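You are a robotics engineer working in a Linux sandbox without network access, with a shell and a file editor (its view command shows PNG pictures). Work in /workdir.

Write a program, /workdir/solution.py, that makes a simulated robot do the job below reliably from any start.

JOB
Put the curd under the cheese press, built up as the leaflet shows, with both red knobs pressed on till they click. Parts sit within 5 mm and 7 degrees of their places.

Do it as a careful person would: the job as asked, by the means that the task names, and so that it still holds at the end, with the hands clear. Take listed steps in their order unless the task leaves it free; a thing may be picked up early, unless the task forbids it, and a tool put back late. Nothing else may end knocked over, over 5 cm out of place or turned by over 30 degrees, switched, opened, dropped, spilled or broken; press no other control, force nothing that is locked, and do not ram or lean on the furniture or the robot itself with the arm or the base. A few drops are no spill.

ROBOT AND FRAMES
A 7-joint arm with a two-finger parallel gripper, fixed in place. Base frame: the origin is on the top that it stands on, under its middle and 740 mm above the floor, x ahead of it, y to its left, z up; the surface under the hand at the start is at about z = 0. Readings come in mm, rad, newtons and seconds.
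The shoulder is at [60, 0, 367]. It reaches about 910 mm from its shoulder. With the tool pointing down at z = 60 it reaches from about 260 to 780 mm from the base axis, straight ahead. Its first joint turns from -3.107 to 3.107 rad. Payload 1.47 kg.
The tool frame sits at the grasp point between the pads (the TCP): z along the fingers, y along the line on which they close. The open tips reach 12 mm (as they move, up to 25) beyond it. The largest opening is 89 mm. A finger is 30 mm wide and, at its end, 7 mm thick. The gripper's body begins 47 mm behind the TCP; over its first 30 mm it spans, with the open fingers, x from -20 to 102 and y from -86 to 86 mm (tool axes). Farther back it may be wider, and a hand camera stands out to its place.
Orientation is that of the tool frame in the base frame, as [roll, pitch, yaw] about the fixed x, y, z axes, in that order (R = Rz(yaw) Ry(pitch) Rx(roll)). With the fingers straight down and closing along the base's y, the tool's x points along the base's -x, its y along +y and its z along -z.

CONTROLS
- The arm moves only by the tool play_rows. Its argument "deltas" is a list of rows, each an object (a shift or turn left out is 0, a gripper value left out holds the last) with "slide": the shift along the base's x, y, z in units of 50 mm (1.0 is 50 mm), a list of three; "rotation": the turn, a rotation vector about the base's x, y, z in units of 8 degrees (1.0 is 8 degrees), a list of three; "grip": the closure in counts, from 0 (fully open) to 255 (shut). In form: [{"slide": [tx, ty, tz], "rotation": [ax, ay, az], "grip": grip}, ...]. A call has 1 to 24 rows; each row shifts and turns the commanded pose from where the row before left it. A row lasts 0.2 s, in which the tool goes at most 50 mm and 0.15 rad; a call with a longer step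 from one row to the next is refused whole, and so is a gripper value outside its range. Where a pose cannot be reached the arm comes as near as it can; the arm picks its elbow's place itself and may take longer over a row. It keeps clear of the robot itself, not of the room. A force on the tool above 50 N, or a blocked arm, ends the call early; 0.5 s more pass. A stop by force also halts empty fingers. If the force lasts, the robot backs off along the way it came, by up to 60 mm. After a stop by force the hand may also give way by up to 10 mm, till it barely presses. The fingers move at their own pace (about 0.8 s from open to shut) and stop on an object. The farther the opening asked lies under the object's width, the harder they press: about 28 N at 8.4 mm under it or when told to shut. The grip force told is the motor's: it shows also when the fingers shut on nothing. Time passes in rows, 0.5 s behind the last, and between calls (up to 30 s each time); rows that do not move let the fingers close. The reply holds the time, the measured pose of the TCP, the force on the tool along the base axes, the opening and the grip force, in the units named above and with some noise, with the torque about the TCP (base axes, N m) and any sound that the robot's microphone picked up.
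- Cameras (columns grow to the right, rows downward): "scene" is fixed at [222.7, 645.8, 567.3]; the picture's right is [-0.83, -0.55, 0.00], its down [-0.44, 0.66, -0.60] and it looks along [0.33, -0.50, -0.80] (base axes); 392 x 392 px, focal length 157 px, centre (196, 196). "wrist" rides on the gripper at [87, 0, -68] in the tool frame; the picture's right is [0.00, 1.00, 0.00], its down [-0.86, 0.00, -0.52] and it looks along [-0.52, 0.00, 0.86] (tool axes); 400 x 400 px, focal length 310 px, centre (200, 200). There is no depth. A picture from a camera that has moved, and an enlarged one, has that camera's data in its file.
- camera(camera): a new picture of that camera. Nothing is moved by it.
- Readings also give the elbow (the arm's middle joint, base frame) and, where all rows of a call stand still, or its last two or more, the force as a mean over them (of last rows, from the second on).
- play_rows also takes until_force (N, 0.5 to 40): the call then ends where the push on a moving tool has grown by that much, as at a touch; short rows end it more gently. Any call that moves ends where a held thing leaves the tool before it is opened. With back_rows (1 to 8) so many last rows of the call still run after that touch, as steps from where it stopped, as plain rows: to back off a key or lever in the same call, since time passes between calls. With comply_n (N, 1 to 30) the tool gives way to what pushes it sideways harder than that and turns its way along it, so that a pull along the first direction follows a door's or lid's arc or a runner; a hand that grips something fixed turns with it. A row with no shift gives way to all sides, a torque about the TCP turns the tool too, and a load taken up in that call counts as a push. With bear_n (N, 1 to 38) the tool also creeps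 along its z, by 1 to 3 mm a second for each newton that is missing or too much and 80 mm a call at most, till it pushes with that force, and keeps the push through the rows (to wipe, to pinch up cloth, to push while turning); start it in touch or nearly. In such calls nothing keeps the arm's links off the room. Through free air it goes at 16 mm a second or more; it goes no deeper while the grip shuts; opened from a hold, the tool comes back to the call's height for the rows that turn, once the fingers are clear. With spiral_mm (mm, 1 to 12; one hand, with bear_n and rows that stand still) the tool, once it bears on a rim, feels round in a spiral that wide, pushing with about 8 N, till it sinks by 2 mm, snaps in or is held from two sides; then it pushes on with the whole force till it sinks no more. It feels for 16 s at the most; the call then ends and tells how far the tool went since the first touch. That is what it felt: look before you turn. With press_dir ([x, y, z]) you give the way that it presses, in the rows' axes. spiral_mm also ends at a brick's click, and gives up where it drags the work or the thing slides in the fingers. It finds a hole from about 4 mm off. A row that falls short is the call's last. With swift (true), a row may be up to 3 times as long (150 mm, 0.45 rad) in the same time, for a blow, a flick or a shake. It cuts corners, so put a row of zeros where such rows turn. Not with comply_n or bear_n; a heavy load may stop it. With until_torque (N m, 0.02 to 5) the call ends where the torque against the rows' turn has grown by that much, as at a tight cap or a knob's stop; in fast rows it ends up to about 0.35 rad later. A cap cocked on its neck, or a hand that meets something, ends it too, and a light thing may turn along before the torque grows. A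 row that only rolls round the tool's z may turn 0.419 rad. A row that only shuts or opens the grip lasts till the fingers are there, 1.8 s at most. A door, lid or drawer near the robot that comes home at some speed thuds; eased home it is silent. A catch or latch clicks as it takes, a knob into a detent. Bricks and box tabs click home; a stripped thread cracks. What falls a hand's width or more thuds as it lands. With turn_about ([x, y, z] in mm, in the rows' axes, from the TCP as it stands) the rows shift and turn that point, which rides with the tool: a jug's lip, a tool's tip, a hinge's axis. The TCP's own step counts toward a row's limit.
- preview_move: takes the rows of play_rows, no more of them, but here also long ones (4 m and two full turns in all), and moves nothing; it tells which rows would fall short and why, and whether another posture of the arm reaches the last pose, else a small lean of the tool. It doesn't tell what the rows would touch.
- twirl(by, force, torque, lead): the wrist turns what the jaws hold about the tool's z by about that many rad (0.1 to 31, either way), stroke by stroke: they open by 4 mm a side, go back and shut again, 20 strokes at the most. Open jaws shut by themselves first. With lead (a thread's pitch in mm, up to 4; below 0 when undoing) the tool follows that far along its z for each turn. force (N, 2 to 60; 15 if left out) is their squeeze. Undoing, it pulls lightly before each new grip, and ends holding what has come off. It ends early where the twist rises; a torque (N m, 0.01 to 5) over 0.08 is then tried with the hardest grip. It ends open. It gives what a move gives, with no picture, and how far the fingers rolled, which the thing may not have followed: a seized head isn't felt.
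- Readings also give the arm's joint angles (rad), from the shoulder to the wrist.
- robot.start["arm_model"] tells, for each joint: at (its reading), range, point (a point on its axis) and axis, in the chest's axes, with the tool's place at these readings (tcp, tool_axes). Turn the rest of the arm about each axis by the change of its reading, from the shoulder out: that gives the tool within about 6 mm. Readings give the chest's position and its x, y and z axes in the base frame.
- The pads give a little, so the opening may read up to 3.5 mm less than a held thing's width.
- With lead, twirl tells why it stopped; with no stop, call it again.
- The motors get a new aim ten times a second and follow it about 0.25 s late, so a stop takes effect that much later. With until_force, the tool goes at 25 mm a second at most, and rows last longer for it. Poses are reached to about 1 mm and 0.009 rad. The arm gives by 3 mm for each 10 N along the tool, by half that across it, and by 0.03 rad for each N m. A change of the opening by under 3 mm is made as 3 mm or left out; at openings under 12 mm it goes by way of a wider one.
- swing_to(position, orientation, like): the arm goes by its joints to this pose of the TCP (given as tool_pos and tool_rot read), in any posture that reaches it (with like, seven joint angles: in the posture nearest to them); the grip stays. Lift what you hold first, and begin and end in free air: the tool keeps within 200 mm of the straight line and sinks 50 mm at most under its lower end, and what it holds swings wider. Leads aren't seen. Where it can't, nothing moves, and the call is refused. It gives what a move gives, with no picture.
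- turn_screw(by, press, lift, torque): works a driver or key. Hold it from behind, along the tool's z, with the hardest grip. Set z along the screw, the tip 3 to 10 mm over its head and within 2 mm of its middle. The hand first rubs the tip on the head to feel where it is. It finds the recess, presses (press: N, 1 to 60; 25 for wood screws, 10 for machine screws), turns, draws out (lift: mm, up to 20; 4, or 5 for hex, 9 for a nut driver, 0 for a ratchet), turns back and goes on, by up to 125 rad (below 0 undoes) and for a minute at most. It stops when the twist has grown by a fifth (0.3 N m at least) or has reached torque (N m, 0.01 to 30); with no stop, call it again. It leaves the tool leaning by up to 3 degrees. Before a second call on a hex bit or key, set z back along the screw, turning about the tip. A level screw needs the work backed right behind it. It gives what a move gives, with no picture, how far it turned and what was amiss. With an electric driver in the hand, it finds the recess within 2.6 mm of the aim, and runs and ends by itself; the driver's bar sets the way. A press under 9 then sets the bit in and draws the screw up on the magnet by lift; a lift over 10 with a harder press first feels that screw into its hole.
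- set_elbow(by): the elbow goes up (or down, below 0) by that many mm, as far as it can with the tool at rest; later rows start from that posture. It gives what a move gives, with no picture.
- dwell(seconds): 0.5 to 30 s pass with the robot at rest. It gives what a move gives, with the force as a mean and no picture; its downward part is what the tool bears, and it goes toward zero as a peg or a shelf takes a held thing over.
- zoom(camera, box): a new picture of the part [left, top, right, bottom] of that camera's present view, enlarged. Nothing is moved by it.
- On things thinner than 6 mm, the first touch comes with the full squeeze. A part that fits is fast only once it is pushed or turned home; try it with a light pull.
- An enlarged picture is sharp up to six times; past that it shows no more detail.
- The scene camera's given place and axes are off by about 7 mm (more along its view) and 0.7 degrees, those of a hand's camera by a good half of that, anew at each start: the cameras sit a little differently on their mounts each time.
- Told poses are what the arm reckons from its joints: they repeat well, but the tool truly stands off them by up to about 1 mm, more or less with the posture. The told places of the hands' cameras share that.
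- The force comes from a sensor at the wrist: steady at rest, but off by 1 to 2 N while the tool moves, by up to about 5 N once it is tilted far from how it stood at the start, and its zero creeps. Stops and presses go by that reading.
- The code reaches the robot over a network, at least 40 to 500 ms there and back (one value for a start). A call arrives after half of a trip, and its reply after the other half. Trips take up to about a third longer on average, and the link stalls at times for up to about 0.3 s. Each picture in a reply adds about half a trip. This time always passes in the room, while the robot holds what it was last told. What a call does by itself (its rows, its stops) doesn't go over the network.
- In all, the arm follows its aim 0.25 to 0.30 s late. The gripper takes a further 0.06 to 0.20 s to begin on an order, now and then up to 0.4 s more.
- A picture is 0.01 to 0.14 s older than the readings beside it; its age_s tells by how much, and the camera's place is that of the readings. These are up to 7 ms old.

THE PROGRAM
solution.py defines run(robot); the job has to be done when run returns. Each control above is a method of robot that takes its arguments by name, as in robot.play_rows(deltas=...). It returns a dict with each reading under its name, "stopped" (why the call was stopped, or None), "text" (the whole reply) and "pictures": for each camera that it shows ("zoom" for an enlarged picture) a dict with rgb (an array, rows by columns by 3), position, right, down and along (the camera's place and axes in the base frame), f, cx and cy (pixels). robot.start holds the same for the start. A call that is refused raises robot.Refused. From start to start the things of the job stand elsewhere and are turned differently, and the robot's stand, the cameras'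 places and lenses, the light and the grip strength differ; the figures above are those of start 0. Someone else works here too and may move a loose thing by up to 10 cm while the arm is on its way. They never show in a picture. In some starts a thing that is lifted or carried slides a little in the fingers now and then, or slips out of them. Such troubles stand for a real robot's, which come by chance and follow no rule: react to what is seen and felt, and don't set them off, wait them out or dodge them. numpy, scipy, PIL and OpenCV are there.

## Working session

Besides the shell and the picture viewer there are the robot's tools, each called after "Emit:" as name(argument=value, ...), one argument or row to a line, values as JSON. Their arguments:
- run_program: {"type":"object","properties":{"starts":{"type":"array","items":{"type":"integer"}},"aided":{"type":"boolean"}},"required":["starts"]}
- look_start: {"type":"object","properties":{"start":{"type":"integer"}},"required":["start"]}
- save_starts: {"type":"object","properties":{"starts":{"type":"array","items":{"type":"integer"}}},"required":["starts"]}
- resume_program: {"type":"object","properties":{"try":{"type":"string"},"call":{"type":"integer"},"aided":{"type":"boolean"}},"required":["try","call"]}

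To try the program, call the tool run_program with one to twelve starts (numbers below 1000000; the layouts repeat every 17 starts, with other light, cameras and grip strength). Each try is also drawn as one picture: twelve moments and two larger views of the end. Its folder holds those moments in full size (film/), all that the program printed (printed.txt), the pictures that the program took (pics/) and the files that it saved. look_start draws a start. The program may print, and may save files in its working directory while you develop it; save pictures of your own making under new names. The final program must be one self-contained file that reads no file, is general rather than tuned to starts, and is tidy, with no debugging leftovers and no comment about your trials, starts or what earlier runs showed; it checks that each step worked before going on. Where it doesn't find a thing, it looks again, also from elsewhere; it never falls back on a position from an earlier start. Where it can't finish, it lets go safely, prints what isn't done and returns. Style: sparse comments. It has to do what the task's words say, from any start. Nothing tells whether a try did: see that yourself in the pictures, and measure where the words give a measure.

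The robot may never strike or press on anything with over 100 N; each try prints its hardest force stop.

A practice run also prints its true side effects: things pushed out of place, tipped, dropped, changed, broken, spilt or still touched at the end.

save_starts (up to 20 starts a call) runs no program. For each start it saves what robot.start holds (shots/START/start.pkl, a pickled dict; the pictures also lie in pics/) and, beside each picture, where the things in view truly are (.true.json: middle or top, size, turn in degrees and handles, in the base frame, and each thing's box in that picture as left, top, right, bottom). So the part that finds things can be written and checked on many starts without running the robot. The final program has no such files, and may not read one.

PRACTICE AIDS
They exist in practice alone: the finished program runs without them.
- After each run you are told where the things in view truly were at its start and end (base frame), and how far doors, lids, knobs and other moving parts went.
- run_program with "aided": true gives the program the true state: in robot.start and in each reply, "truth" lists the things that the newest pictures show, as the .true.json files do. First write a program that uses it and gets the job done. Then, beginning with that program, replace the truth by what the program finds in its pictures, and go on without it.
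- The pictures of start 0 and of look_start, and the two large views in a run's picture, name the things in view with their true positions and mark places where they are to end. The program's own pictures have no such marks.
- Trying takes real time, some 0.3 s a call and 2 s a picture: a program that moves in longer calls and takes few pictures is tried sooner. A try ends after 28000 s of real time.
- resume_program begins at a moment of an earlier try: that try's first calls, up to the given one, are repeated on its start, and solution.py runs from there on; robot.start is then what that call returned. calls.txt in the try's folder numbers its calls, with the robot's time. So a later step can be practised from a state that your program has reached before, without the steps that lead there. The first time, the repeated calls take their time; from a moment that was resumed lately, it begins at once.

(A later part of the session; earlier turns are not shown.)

View /workdir/m2.png

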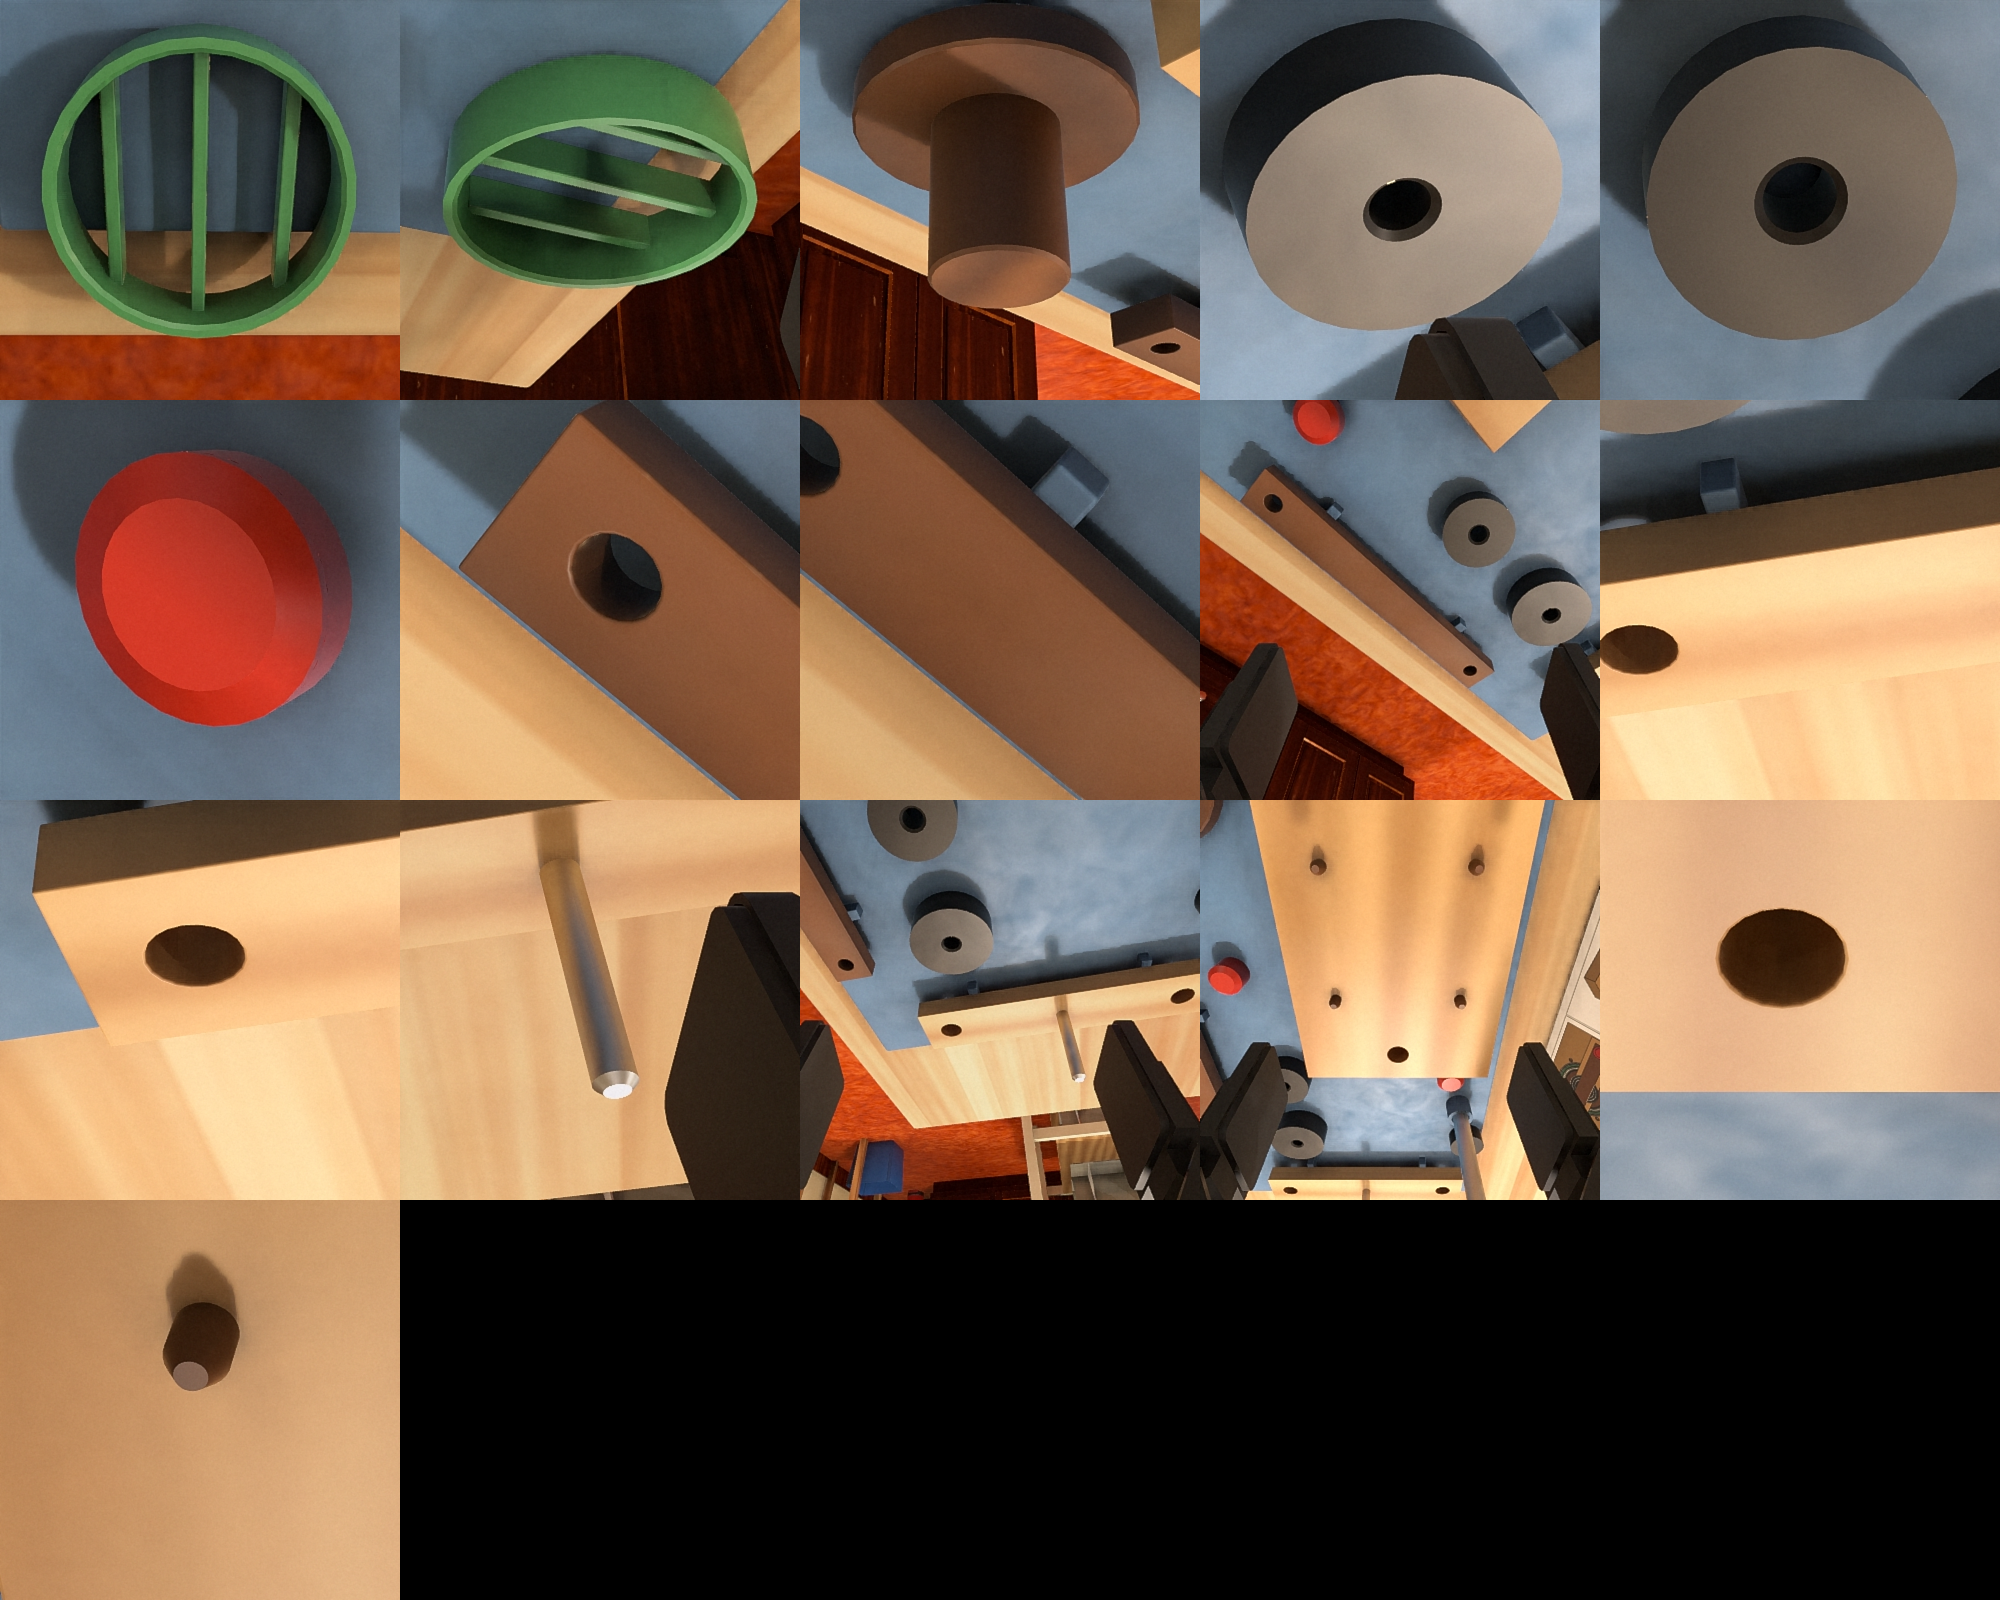

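```bash
cd /workdir; cat > dev/kin0.py <<'E'
import sys; sys.path.insert(0,'/workdir/dev')
from truth import *
from scipy.spatial.transform import Rotation as Ro
import cv2
def frames(am,q):
    Rs=[];ts=[];R=np.eye(3);t=np.zeros(3)
    for i in range(7):
        a=np.array(am['axis'][i]);a/=np.linalg.norm(a);p=np.array(am['point'][i])
        r=Ro.from_rotvec(a*(q[i]-am['at'][i])).as_matrix()
        t=R@(p-r@p)+t; R=R@r; Rs.append(R);ts.append(t)
    return Rs,ts
if __name__=='__main__':
  np.set_printoptions(suppress=True,precision=3)
  for s in (0,1,7):
    d=start(s); am=d['arm_model']; Rs,ts=frames(am,np.zeros(7))
    for i in range(7): print(Rs[i]@am['point'][i]+ts[i],Rs[i]@am['axis'][i])
    print(Rs[6]@am['tcp']+ts[6]); print(Rs[6]@np.array(am['tool_axes']).T)
E
python3 dev/kin0.py
```

```text
[60.  0.  0.] [0. 0. 1.]
[60. -0.  0.] [-0.  1.  0.]
[ 60.017   0.011 293.041] [-0. -0.  1.]
[112.509   0.025 292.991] [-0.  1. -0.]
[ 34.888   0.014 635.447] [-0. -0.  1.]
[ 34.888   0.014 635.447] [-0.  1. -0.]
[-41.091  -0.074 732.445] [-0.  0.  1.]
[-41.119  -0.139 882.245]
[[-1.  0. -0.]
 [-0. -1.  0.]
 [-0.  0.  1.]]
[60.  0.  0.] [0. 0. 1.]
[60. -0.  0.] [-0.  1. -0.]
[ 59.98    0.013 293.002] [-0.  0.  1.]
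[112.517  -0.014 293.049] [-0.  1.  0.]
[ 35.02    0.029 635.502] [-0. -0.  1.]
[ 35.02    0.029 635.502] [-0.  1.  0.]
[-41.039  -0.032 732.474] [-0. -0.  1.]
[-41.139  -0.081 882.274]
[[-1. -0. -0.]
 [ 0. -1. -0.]
 [-0. -0.  1.]]
[60.  0.  0.] [0. 0. 1.]
[60. -0.  0.] [-0.  1. -0.]
[ 60.     -0.023 293.04 ] [0. 0. 1.]
[112.507   0.041 293.082] [-0.  1.  0.]
[ 35.056  -0.044 635.566] [0. 0. 1.]
[ 35.056  -0.044 635.566] [0. 1. 0.]
[-41.03   -0.023 732.542] [-0.  0.  1.]
[-41.067  -0.077 882.342]
[[-1. -0. -0.]
 [ 0. -1.  0.]
 [-0.  0.  1.]]
```

```bash
cd /workdir; cat > dev/armfit.py <<'E'
import sys; sys.path.insert(0,'/workdir/dev')
from truth import *
from scipy.spatial.transform import Rotation as Ro
import cv2
def Rz(a): return Ro.from_rotvec([0,0,a]).as_matrix()
def Ry(a): return Ro.from_rotvec([0,a,0]).as_matrix()
def fk(q):
    S=np.array([60,0,367.]);R3=Rz(q[0])@Ry(q[1])@Rz(q[2]);E=S+R3@[52.5,0,293]
    R4=R3@Ry(q[3]);W=E+R4@[-77.5,0,342.5];R5=R4@Rz(q[4]);R6=R5@Ry(q[5]);F=W+R6@[-76,0,97];R7=R6@Rz(q[6]+np.pi)
    return dict(S=(S,R3),E3=(E,R3),E=(E,R4),W5=(W,R5),W6=(W,R6),T=(F+R7@[0,0,149.8],R7))
SP=[('S',[0,0,0],65),('S',[0,0,100],55),('S',[0,0,190],50),('E3',[0,0,0],55),('E',[-77.5,0,90],50),('W5',[0,0,-170],48),('W5',[0,0,-90],48),('W5',[0,0,0],48),('W6',[-76,0,0],45),('W6',[-76,0,60],42)]
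ims=[]
for s in (1,2,6,7,8,10,11,14):
    d=start(s);c=d['pictures']['scene'];im=cv2.resize(c['rgb'][...,::-1],None,fx=1.3,fy=1.3,interpolation=cv2.INTER_CUBIC)
    f=fk(d['joint angles'])
    for k,l,r in SP:
        P=f[k][0]+f[k][1]@l; v=P-c['position']; D=np.linalg.norm(v); n=v/D
        a=np.cross(n,[0,0,1]);a/=np.linalg.norm(a);b=np.cross(n,a);t=np.linspace(0,2*np.pi,40)[:,None]
        Q=v-n*r*r/D+(a*np.cos(t)+b*np.sin(t))*r*np.sqrt(max(0,1-r*r/D/D))
        z=Q@c['along']
        if z.min()<10: continue
        uv=np.c_[c['cx']+c['f']*(Q@c['right'])/z,c['cy']+c['f']*(Q@c['down'])/z]*1.3
        cv2.polylines(im,[uv.round().astype(np.int32)],True,(255,0,0),1,cv2.LINE_AA)
    ims.append(im)
cv2.imwrite('/workdir/m.png',np.vstack([np.hstack(ims[:4]),np.hstack(ims[4:])]))
E
python3 dev/armfit.py
```

```text
(no output)
```

View /workdir/m.png

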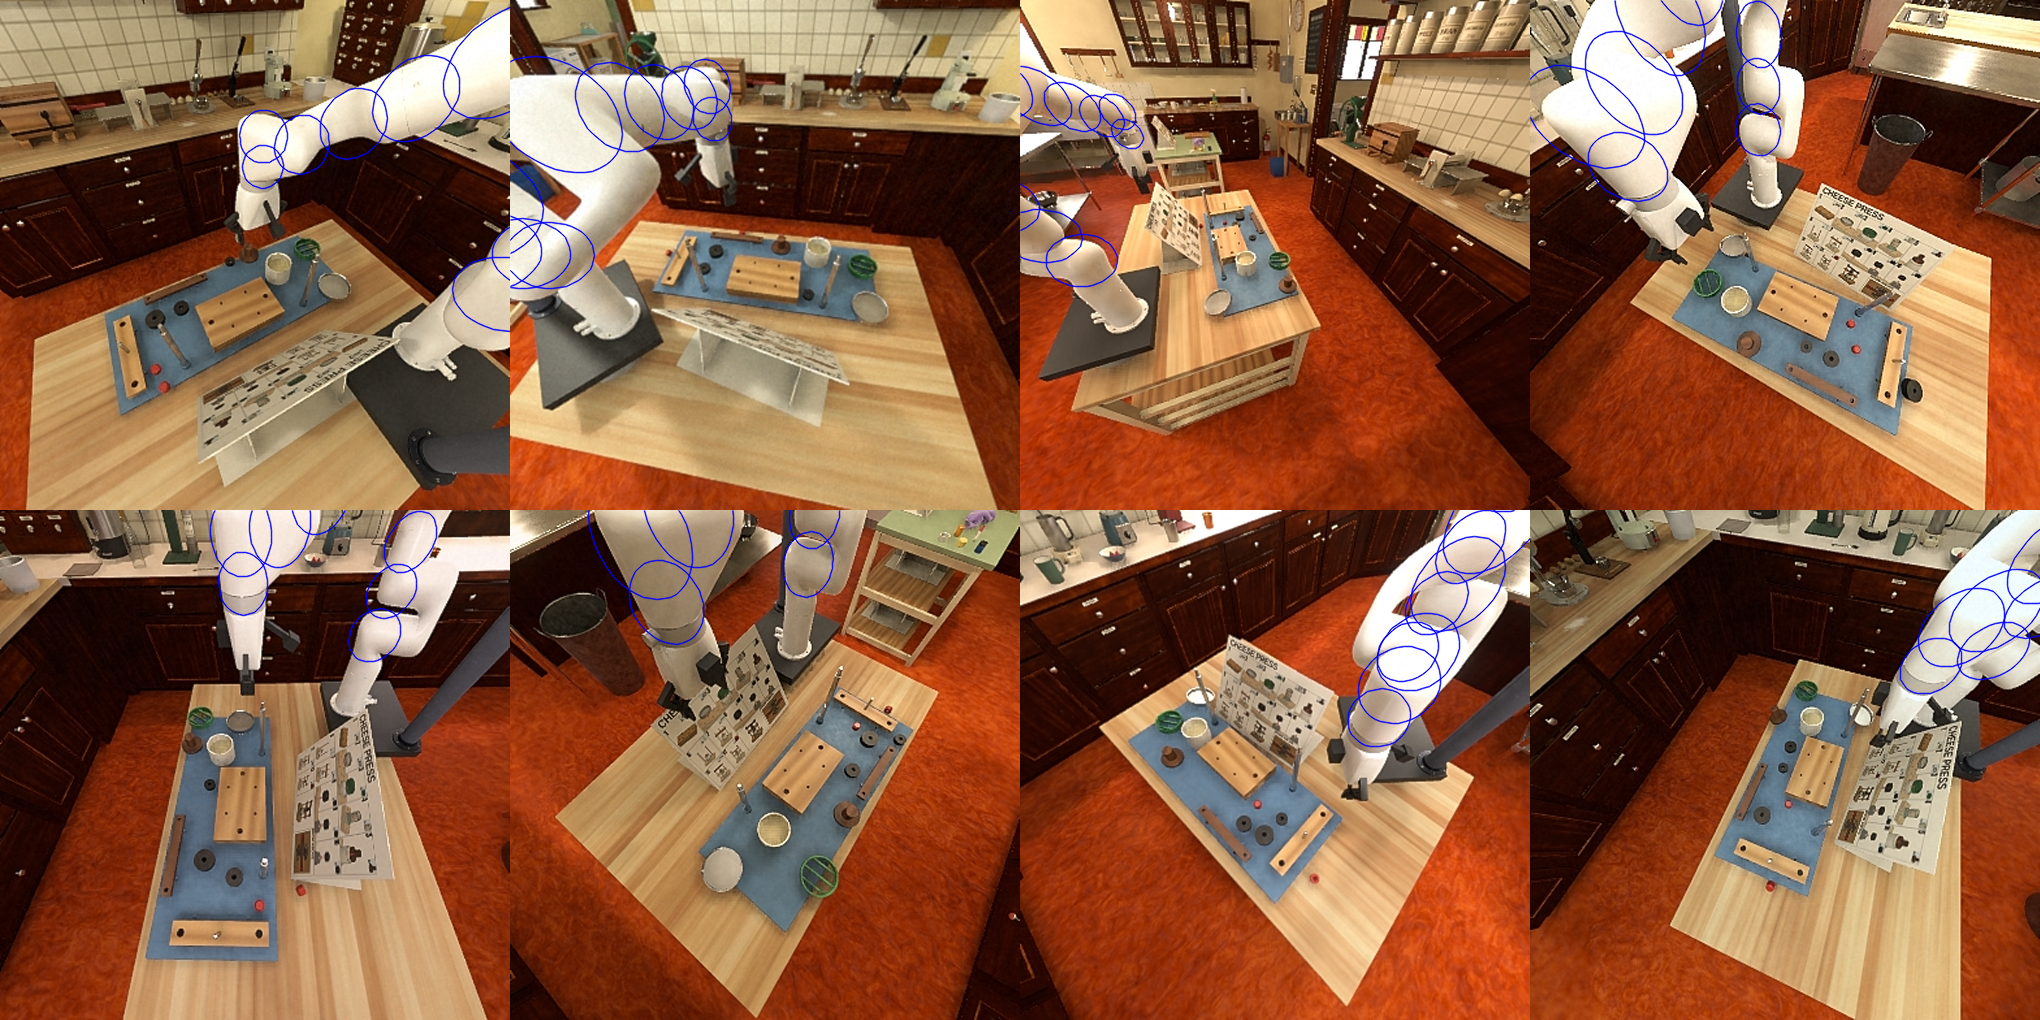

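```bash
cd /workdir; python3 - <<'E'
import sys; sys.path.insert(0,'dev')
from truth import *
from scipy.spatial.transform import Rotation as Ro
np.set_printoptions(suppress=True,precision=4)
for s in range(6):
    d=start(s);c=d['pictures']['wrist'];R=Ro.from_euler('xyz',d['tool_rot']).as_matrix()
    print(R.T@(c['position']-d['tool_pos']),R.T@c['along'],R.T@c['right'])
import cv2
o=pickle.load(open('runs/005_start0/out.pkl','rb'))
ims=[]
for k in ('h1_hand','h3_hand','h5_hand'):
    c=o[k];r=c['r'];R=Ro.from_euler('xyz',r['tool_rot']).as_matrix();p=np.array(r['tool_pos'])
    S=2;im=cv2.resize(c['rgb'][...,::-1],None,fx=S,fy=S,interpolation=cv2.INTER_CUBIC)
    def pr(P):
        v=p+R@P-c['position'];z=v@c['along'];return (int(S*(c['cx']+c['f']*(v@c['right'])/z)),int(S*(c['cy']+c['f']*(v@c['down'])/z)))
    ax=np.array([1,0,0]) if k=='h3_hand' else np.array([0,1,0])
    for a in range(-100,101,20): cv2.line(im,pr(ax*a+[0,0,40]),pr(ax*a+[0,0,-160]),(0,255,0) if a else (0,0,255),1)
    for z in range(-160,41,20): cv2.line(im,pr(ax*-100+[0,0,z]),pr(ax*100+[0,0,z]),(0,255,0) if z else (0,0,255),1)
    ims.append(im[:,40:700])
cv2.imwrite('m.png',np.hstack(ims))
E
```

```text
[ 86.0002  -0.1038 -68.8   ] [-0.5176  0.0004  0.8556] [-0.0003  1.     -0.0006]
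[ 85.5002  -0.0228 -69.2   ] [-0.517  -0.0017  0.856 ] [-0.0016  1.      0.0011]
[ 85.7388  -0.2738 -69.1283] [-0.5181  0.0013  0.8553] [-0.0002  1.     -0.0017]
[ 84.5999  -0.1903 -67.7999] [-0.518   0.0017  0.8554] [ 0.0005  1.     -0.0016]
[ 85.6002  -0.0917 -68.8   ] [-0.5168 -0.0007  0.8561] [-0.0009  1.      0.0003]
[ 85.5009  -0.0517 -69.4   ] [-0.516  -0.0001  0.8566] [-0.0001  1.     -0.    ]
```

View /workdir/m.png

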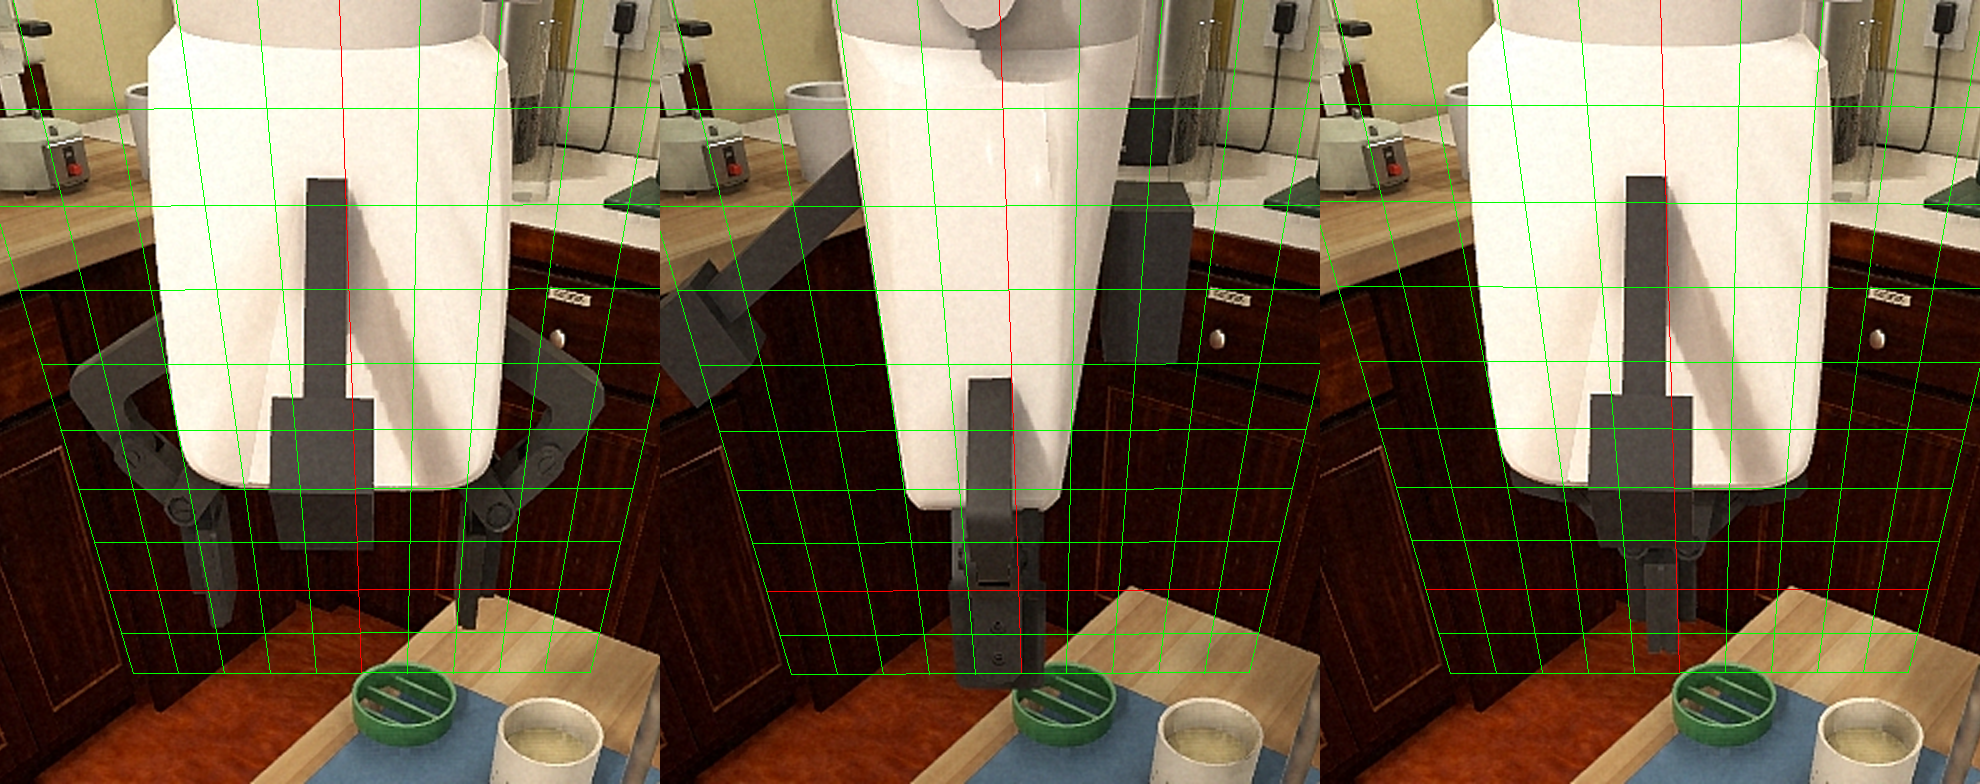

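```bash
cd /workdir; python3 - <<'E'
import pickle,numpy as np
from scipy.spatial.transform import Rotation as Ro
np.set_printoptions(suppress=True,precision=4)
for f in ('runs/005_start0/out.pkl','runs/006_start0/out.pkl'):
  o=pickle.load(open(f,'rb'))
  for k,c in o.items():
    if '_' in k or k[0]=='h': continue
    d=c['r'];R=Ro.from_euler('xyz',d['tool_rot']).as_matrix()
    print(k,R.T@(c['position']-d['tool_pos']),R.T@c['along'],R.T@c['right'],d['tool_pos'])
E
```

```text
g255 [ 85.7692  -0.2848 -69.1137] [-0.5169  0.0003  0.8561] [ 0.0005  1.     -0.0002] [519.8, 178.7, 69.2]
g230 [ 86.1001  -0.285  -68.9994] [-0.5176  0.0008  0.8556] [ 0.0003  1.     -0.0008] [519.6, 179.9, 69.9]
g200 [ 85.9803  -0.3272 -68.4004] [-0.5184 -0.0001  0.8551] [0.0002 1.     0.0003] [520.6, 179.1, 70.1]
g170 [ 86.2846   0.1731 -68.8975] [-0.5185 -0.0005  0.8551] [0.0002 1.     0.0007] [520.2, 180.1, 70.1]
g130 [ 86.0513  -0.1391 -69.1709] [-0.5173 -0.0002  0.8558] [0.0001 1.     0.0002] [519.4, 180.3, 70.2]
g90 [ 86.0513  -0.1391 -69.1709] [-0.5172 -0.0002  0.8558] [0.     1.     0.0002] [519.4, 180.3, 70.2]
g50 [ 86.0513  -0.1391 -69.1709] [-0.5172 -0.0002  0.8558] [0.     1.     0.0002] [519.4, 180.3, 70.2]
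g0 [ 86.0513  -0.1391 -69.1709] [-0.5172 -0.0002  0.8558] [0.0001 1.     0.0002] [519.4, 180.3, 70.2]
a [ 86.537    0.0464 -68.3271] [-0.5189 -0.0016  0.8549] [-0.0005  1.      0.0016] [569.9, 70.2, 201.0]
b [ 87.1774   0.1063 -68.8567] [-0.5178 -0.0013  0.8556] [-0.0019  1.      0.0004] [519.9, 149.4, 119.8]
c [ 86.0927  -0.2966 -68.868 ] [-0.5174 -0.0013  0.8557] [-0.0016  1.      0.0006] [449.4, 201.7, 140.6]
d [ 85.9234  -0.1492 -69.0005] [-0.5167 -0.0009  0.8561] [-0.0006  1.      0.0007] [520.7, 519.2, 170.3]
e [ 86.4356  -1.0449 -68.563 ] [-0.5182 -0.0028  0.8552] [-0.0019  1.      0.002 ] [469.9, 577.6, 170.2]
f [ 85.6578  -0.2293 -68.9289] [-0.5149  0.0008  0.8573] [ 0.0009  1.     -0.0004] [378.1, 399.9, 169.2]
```

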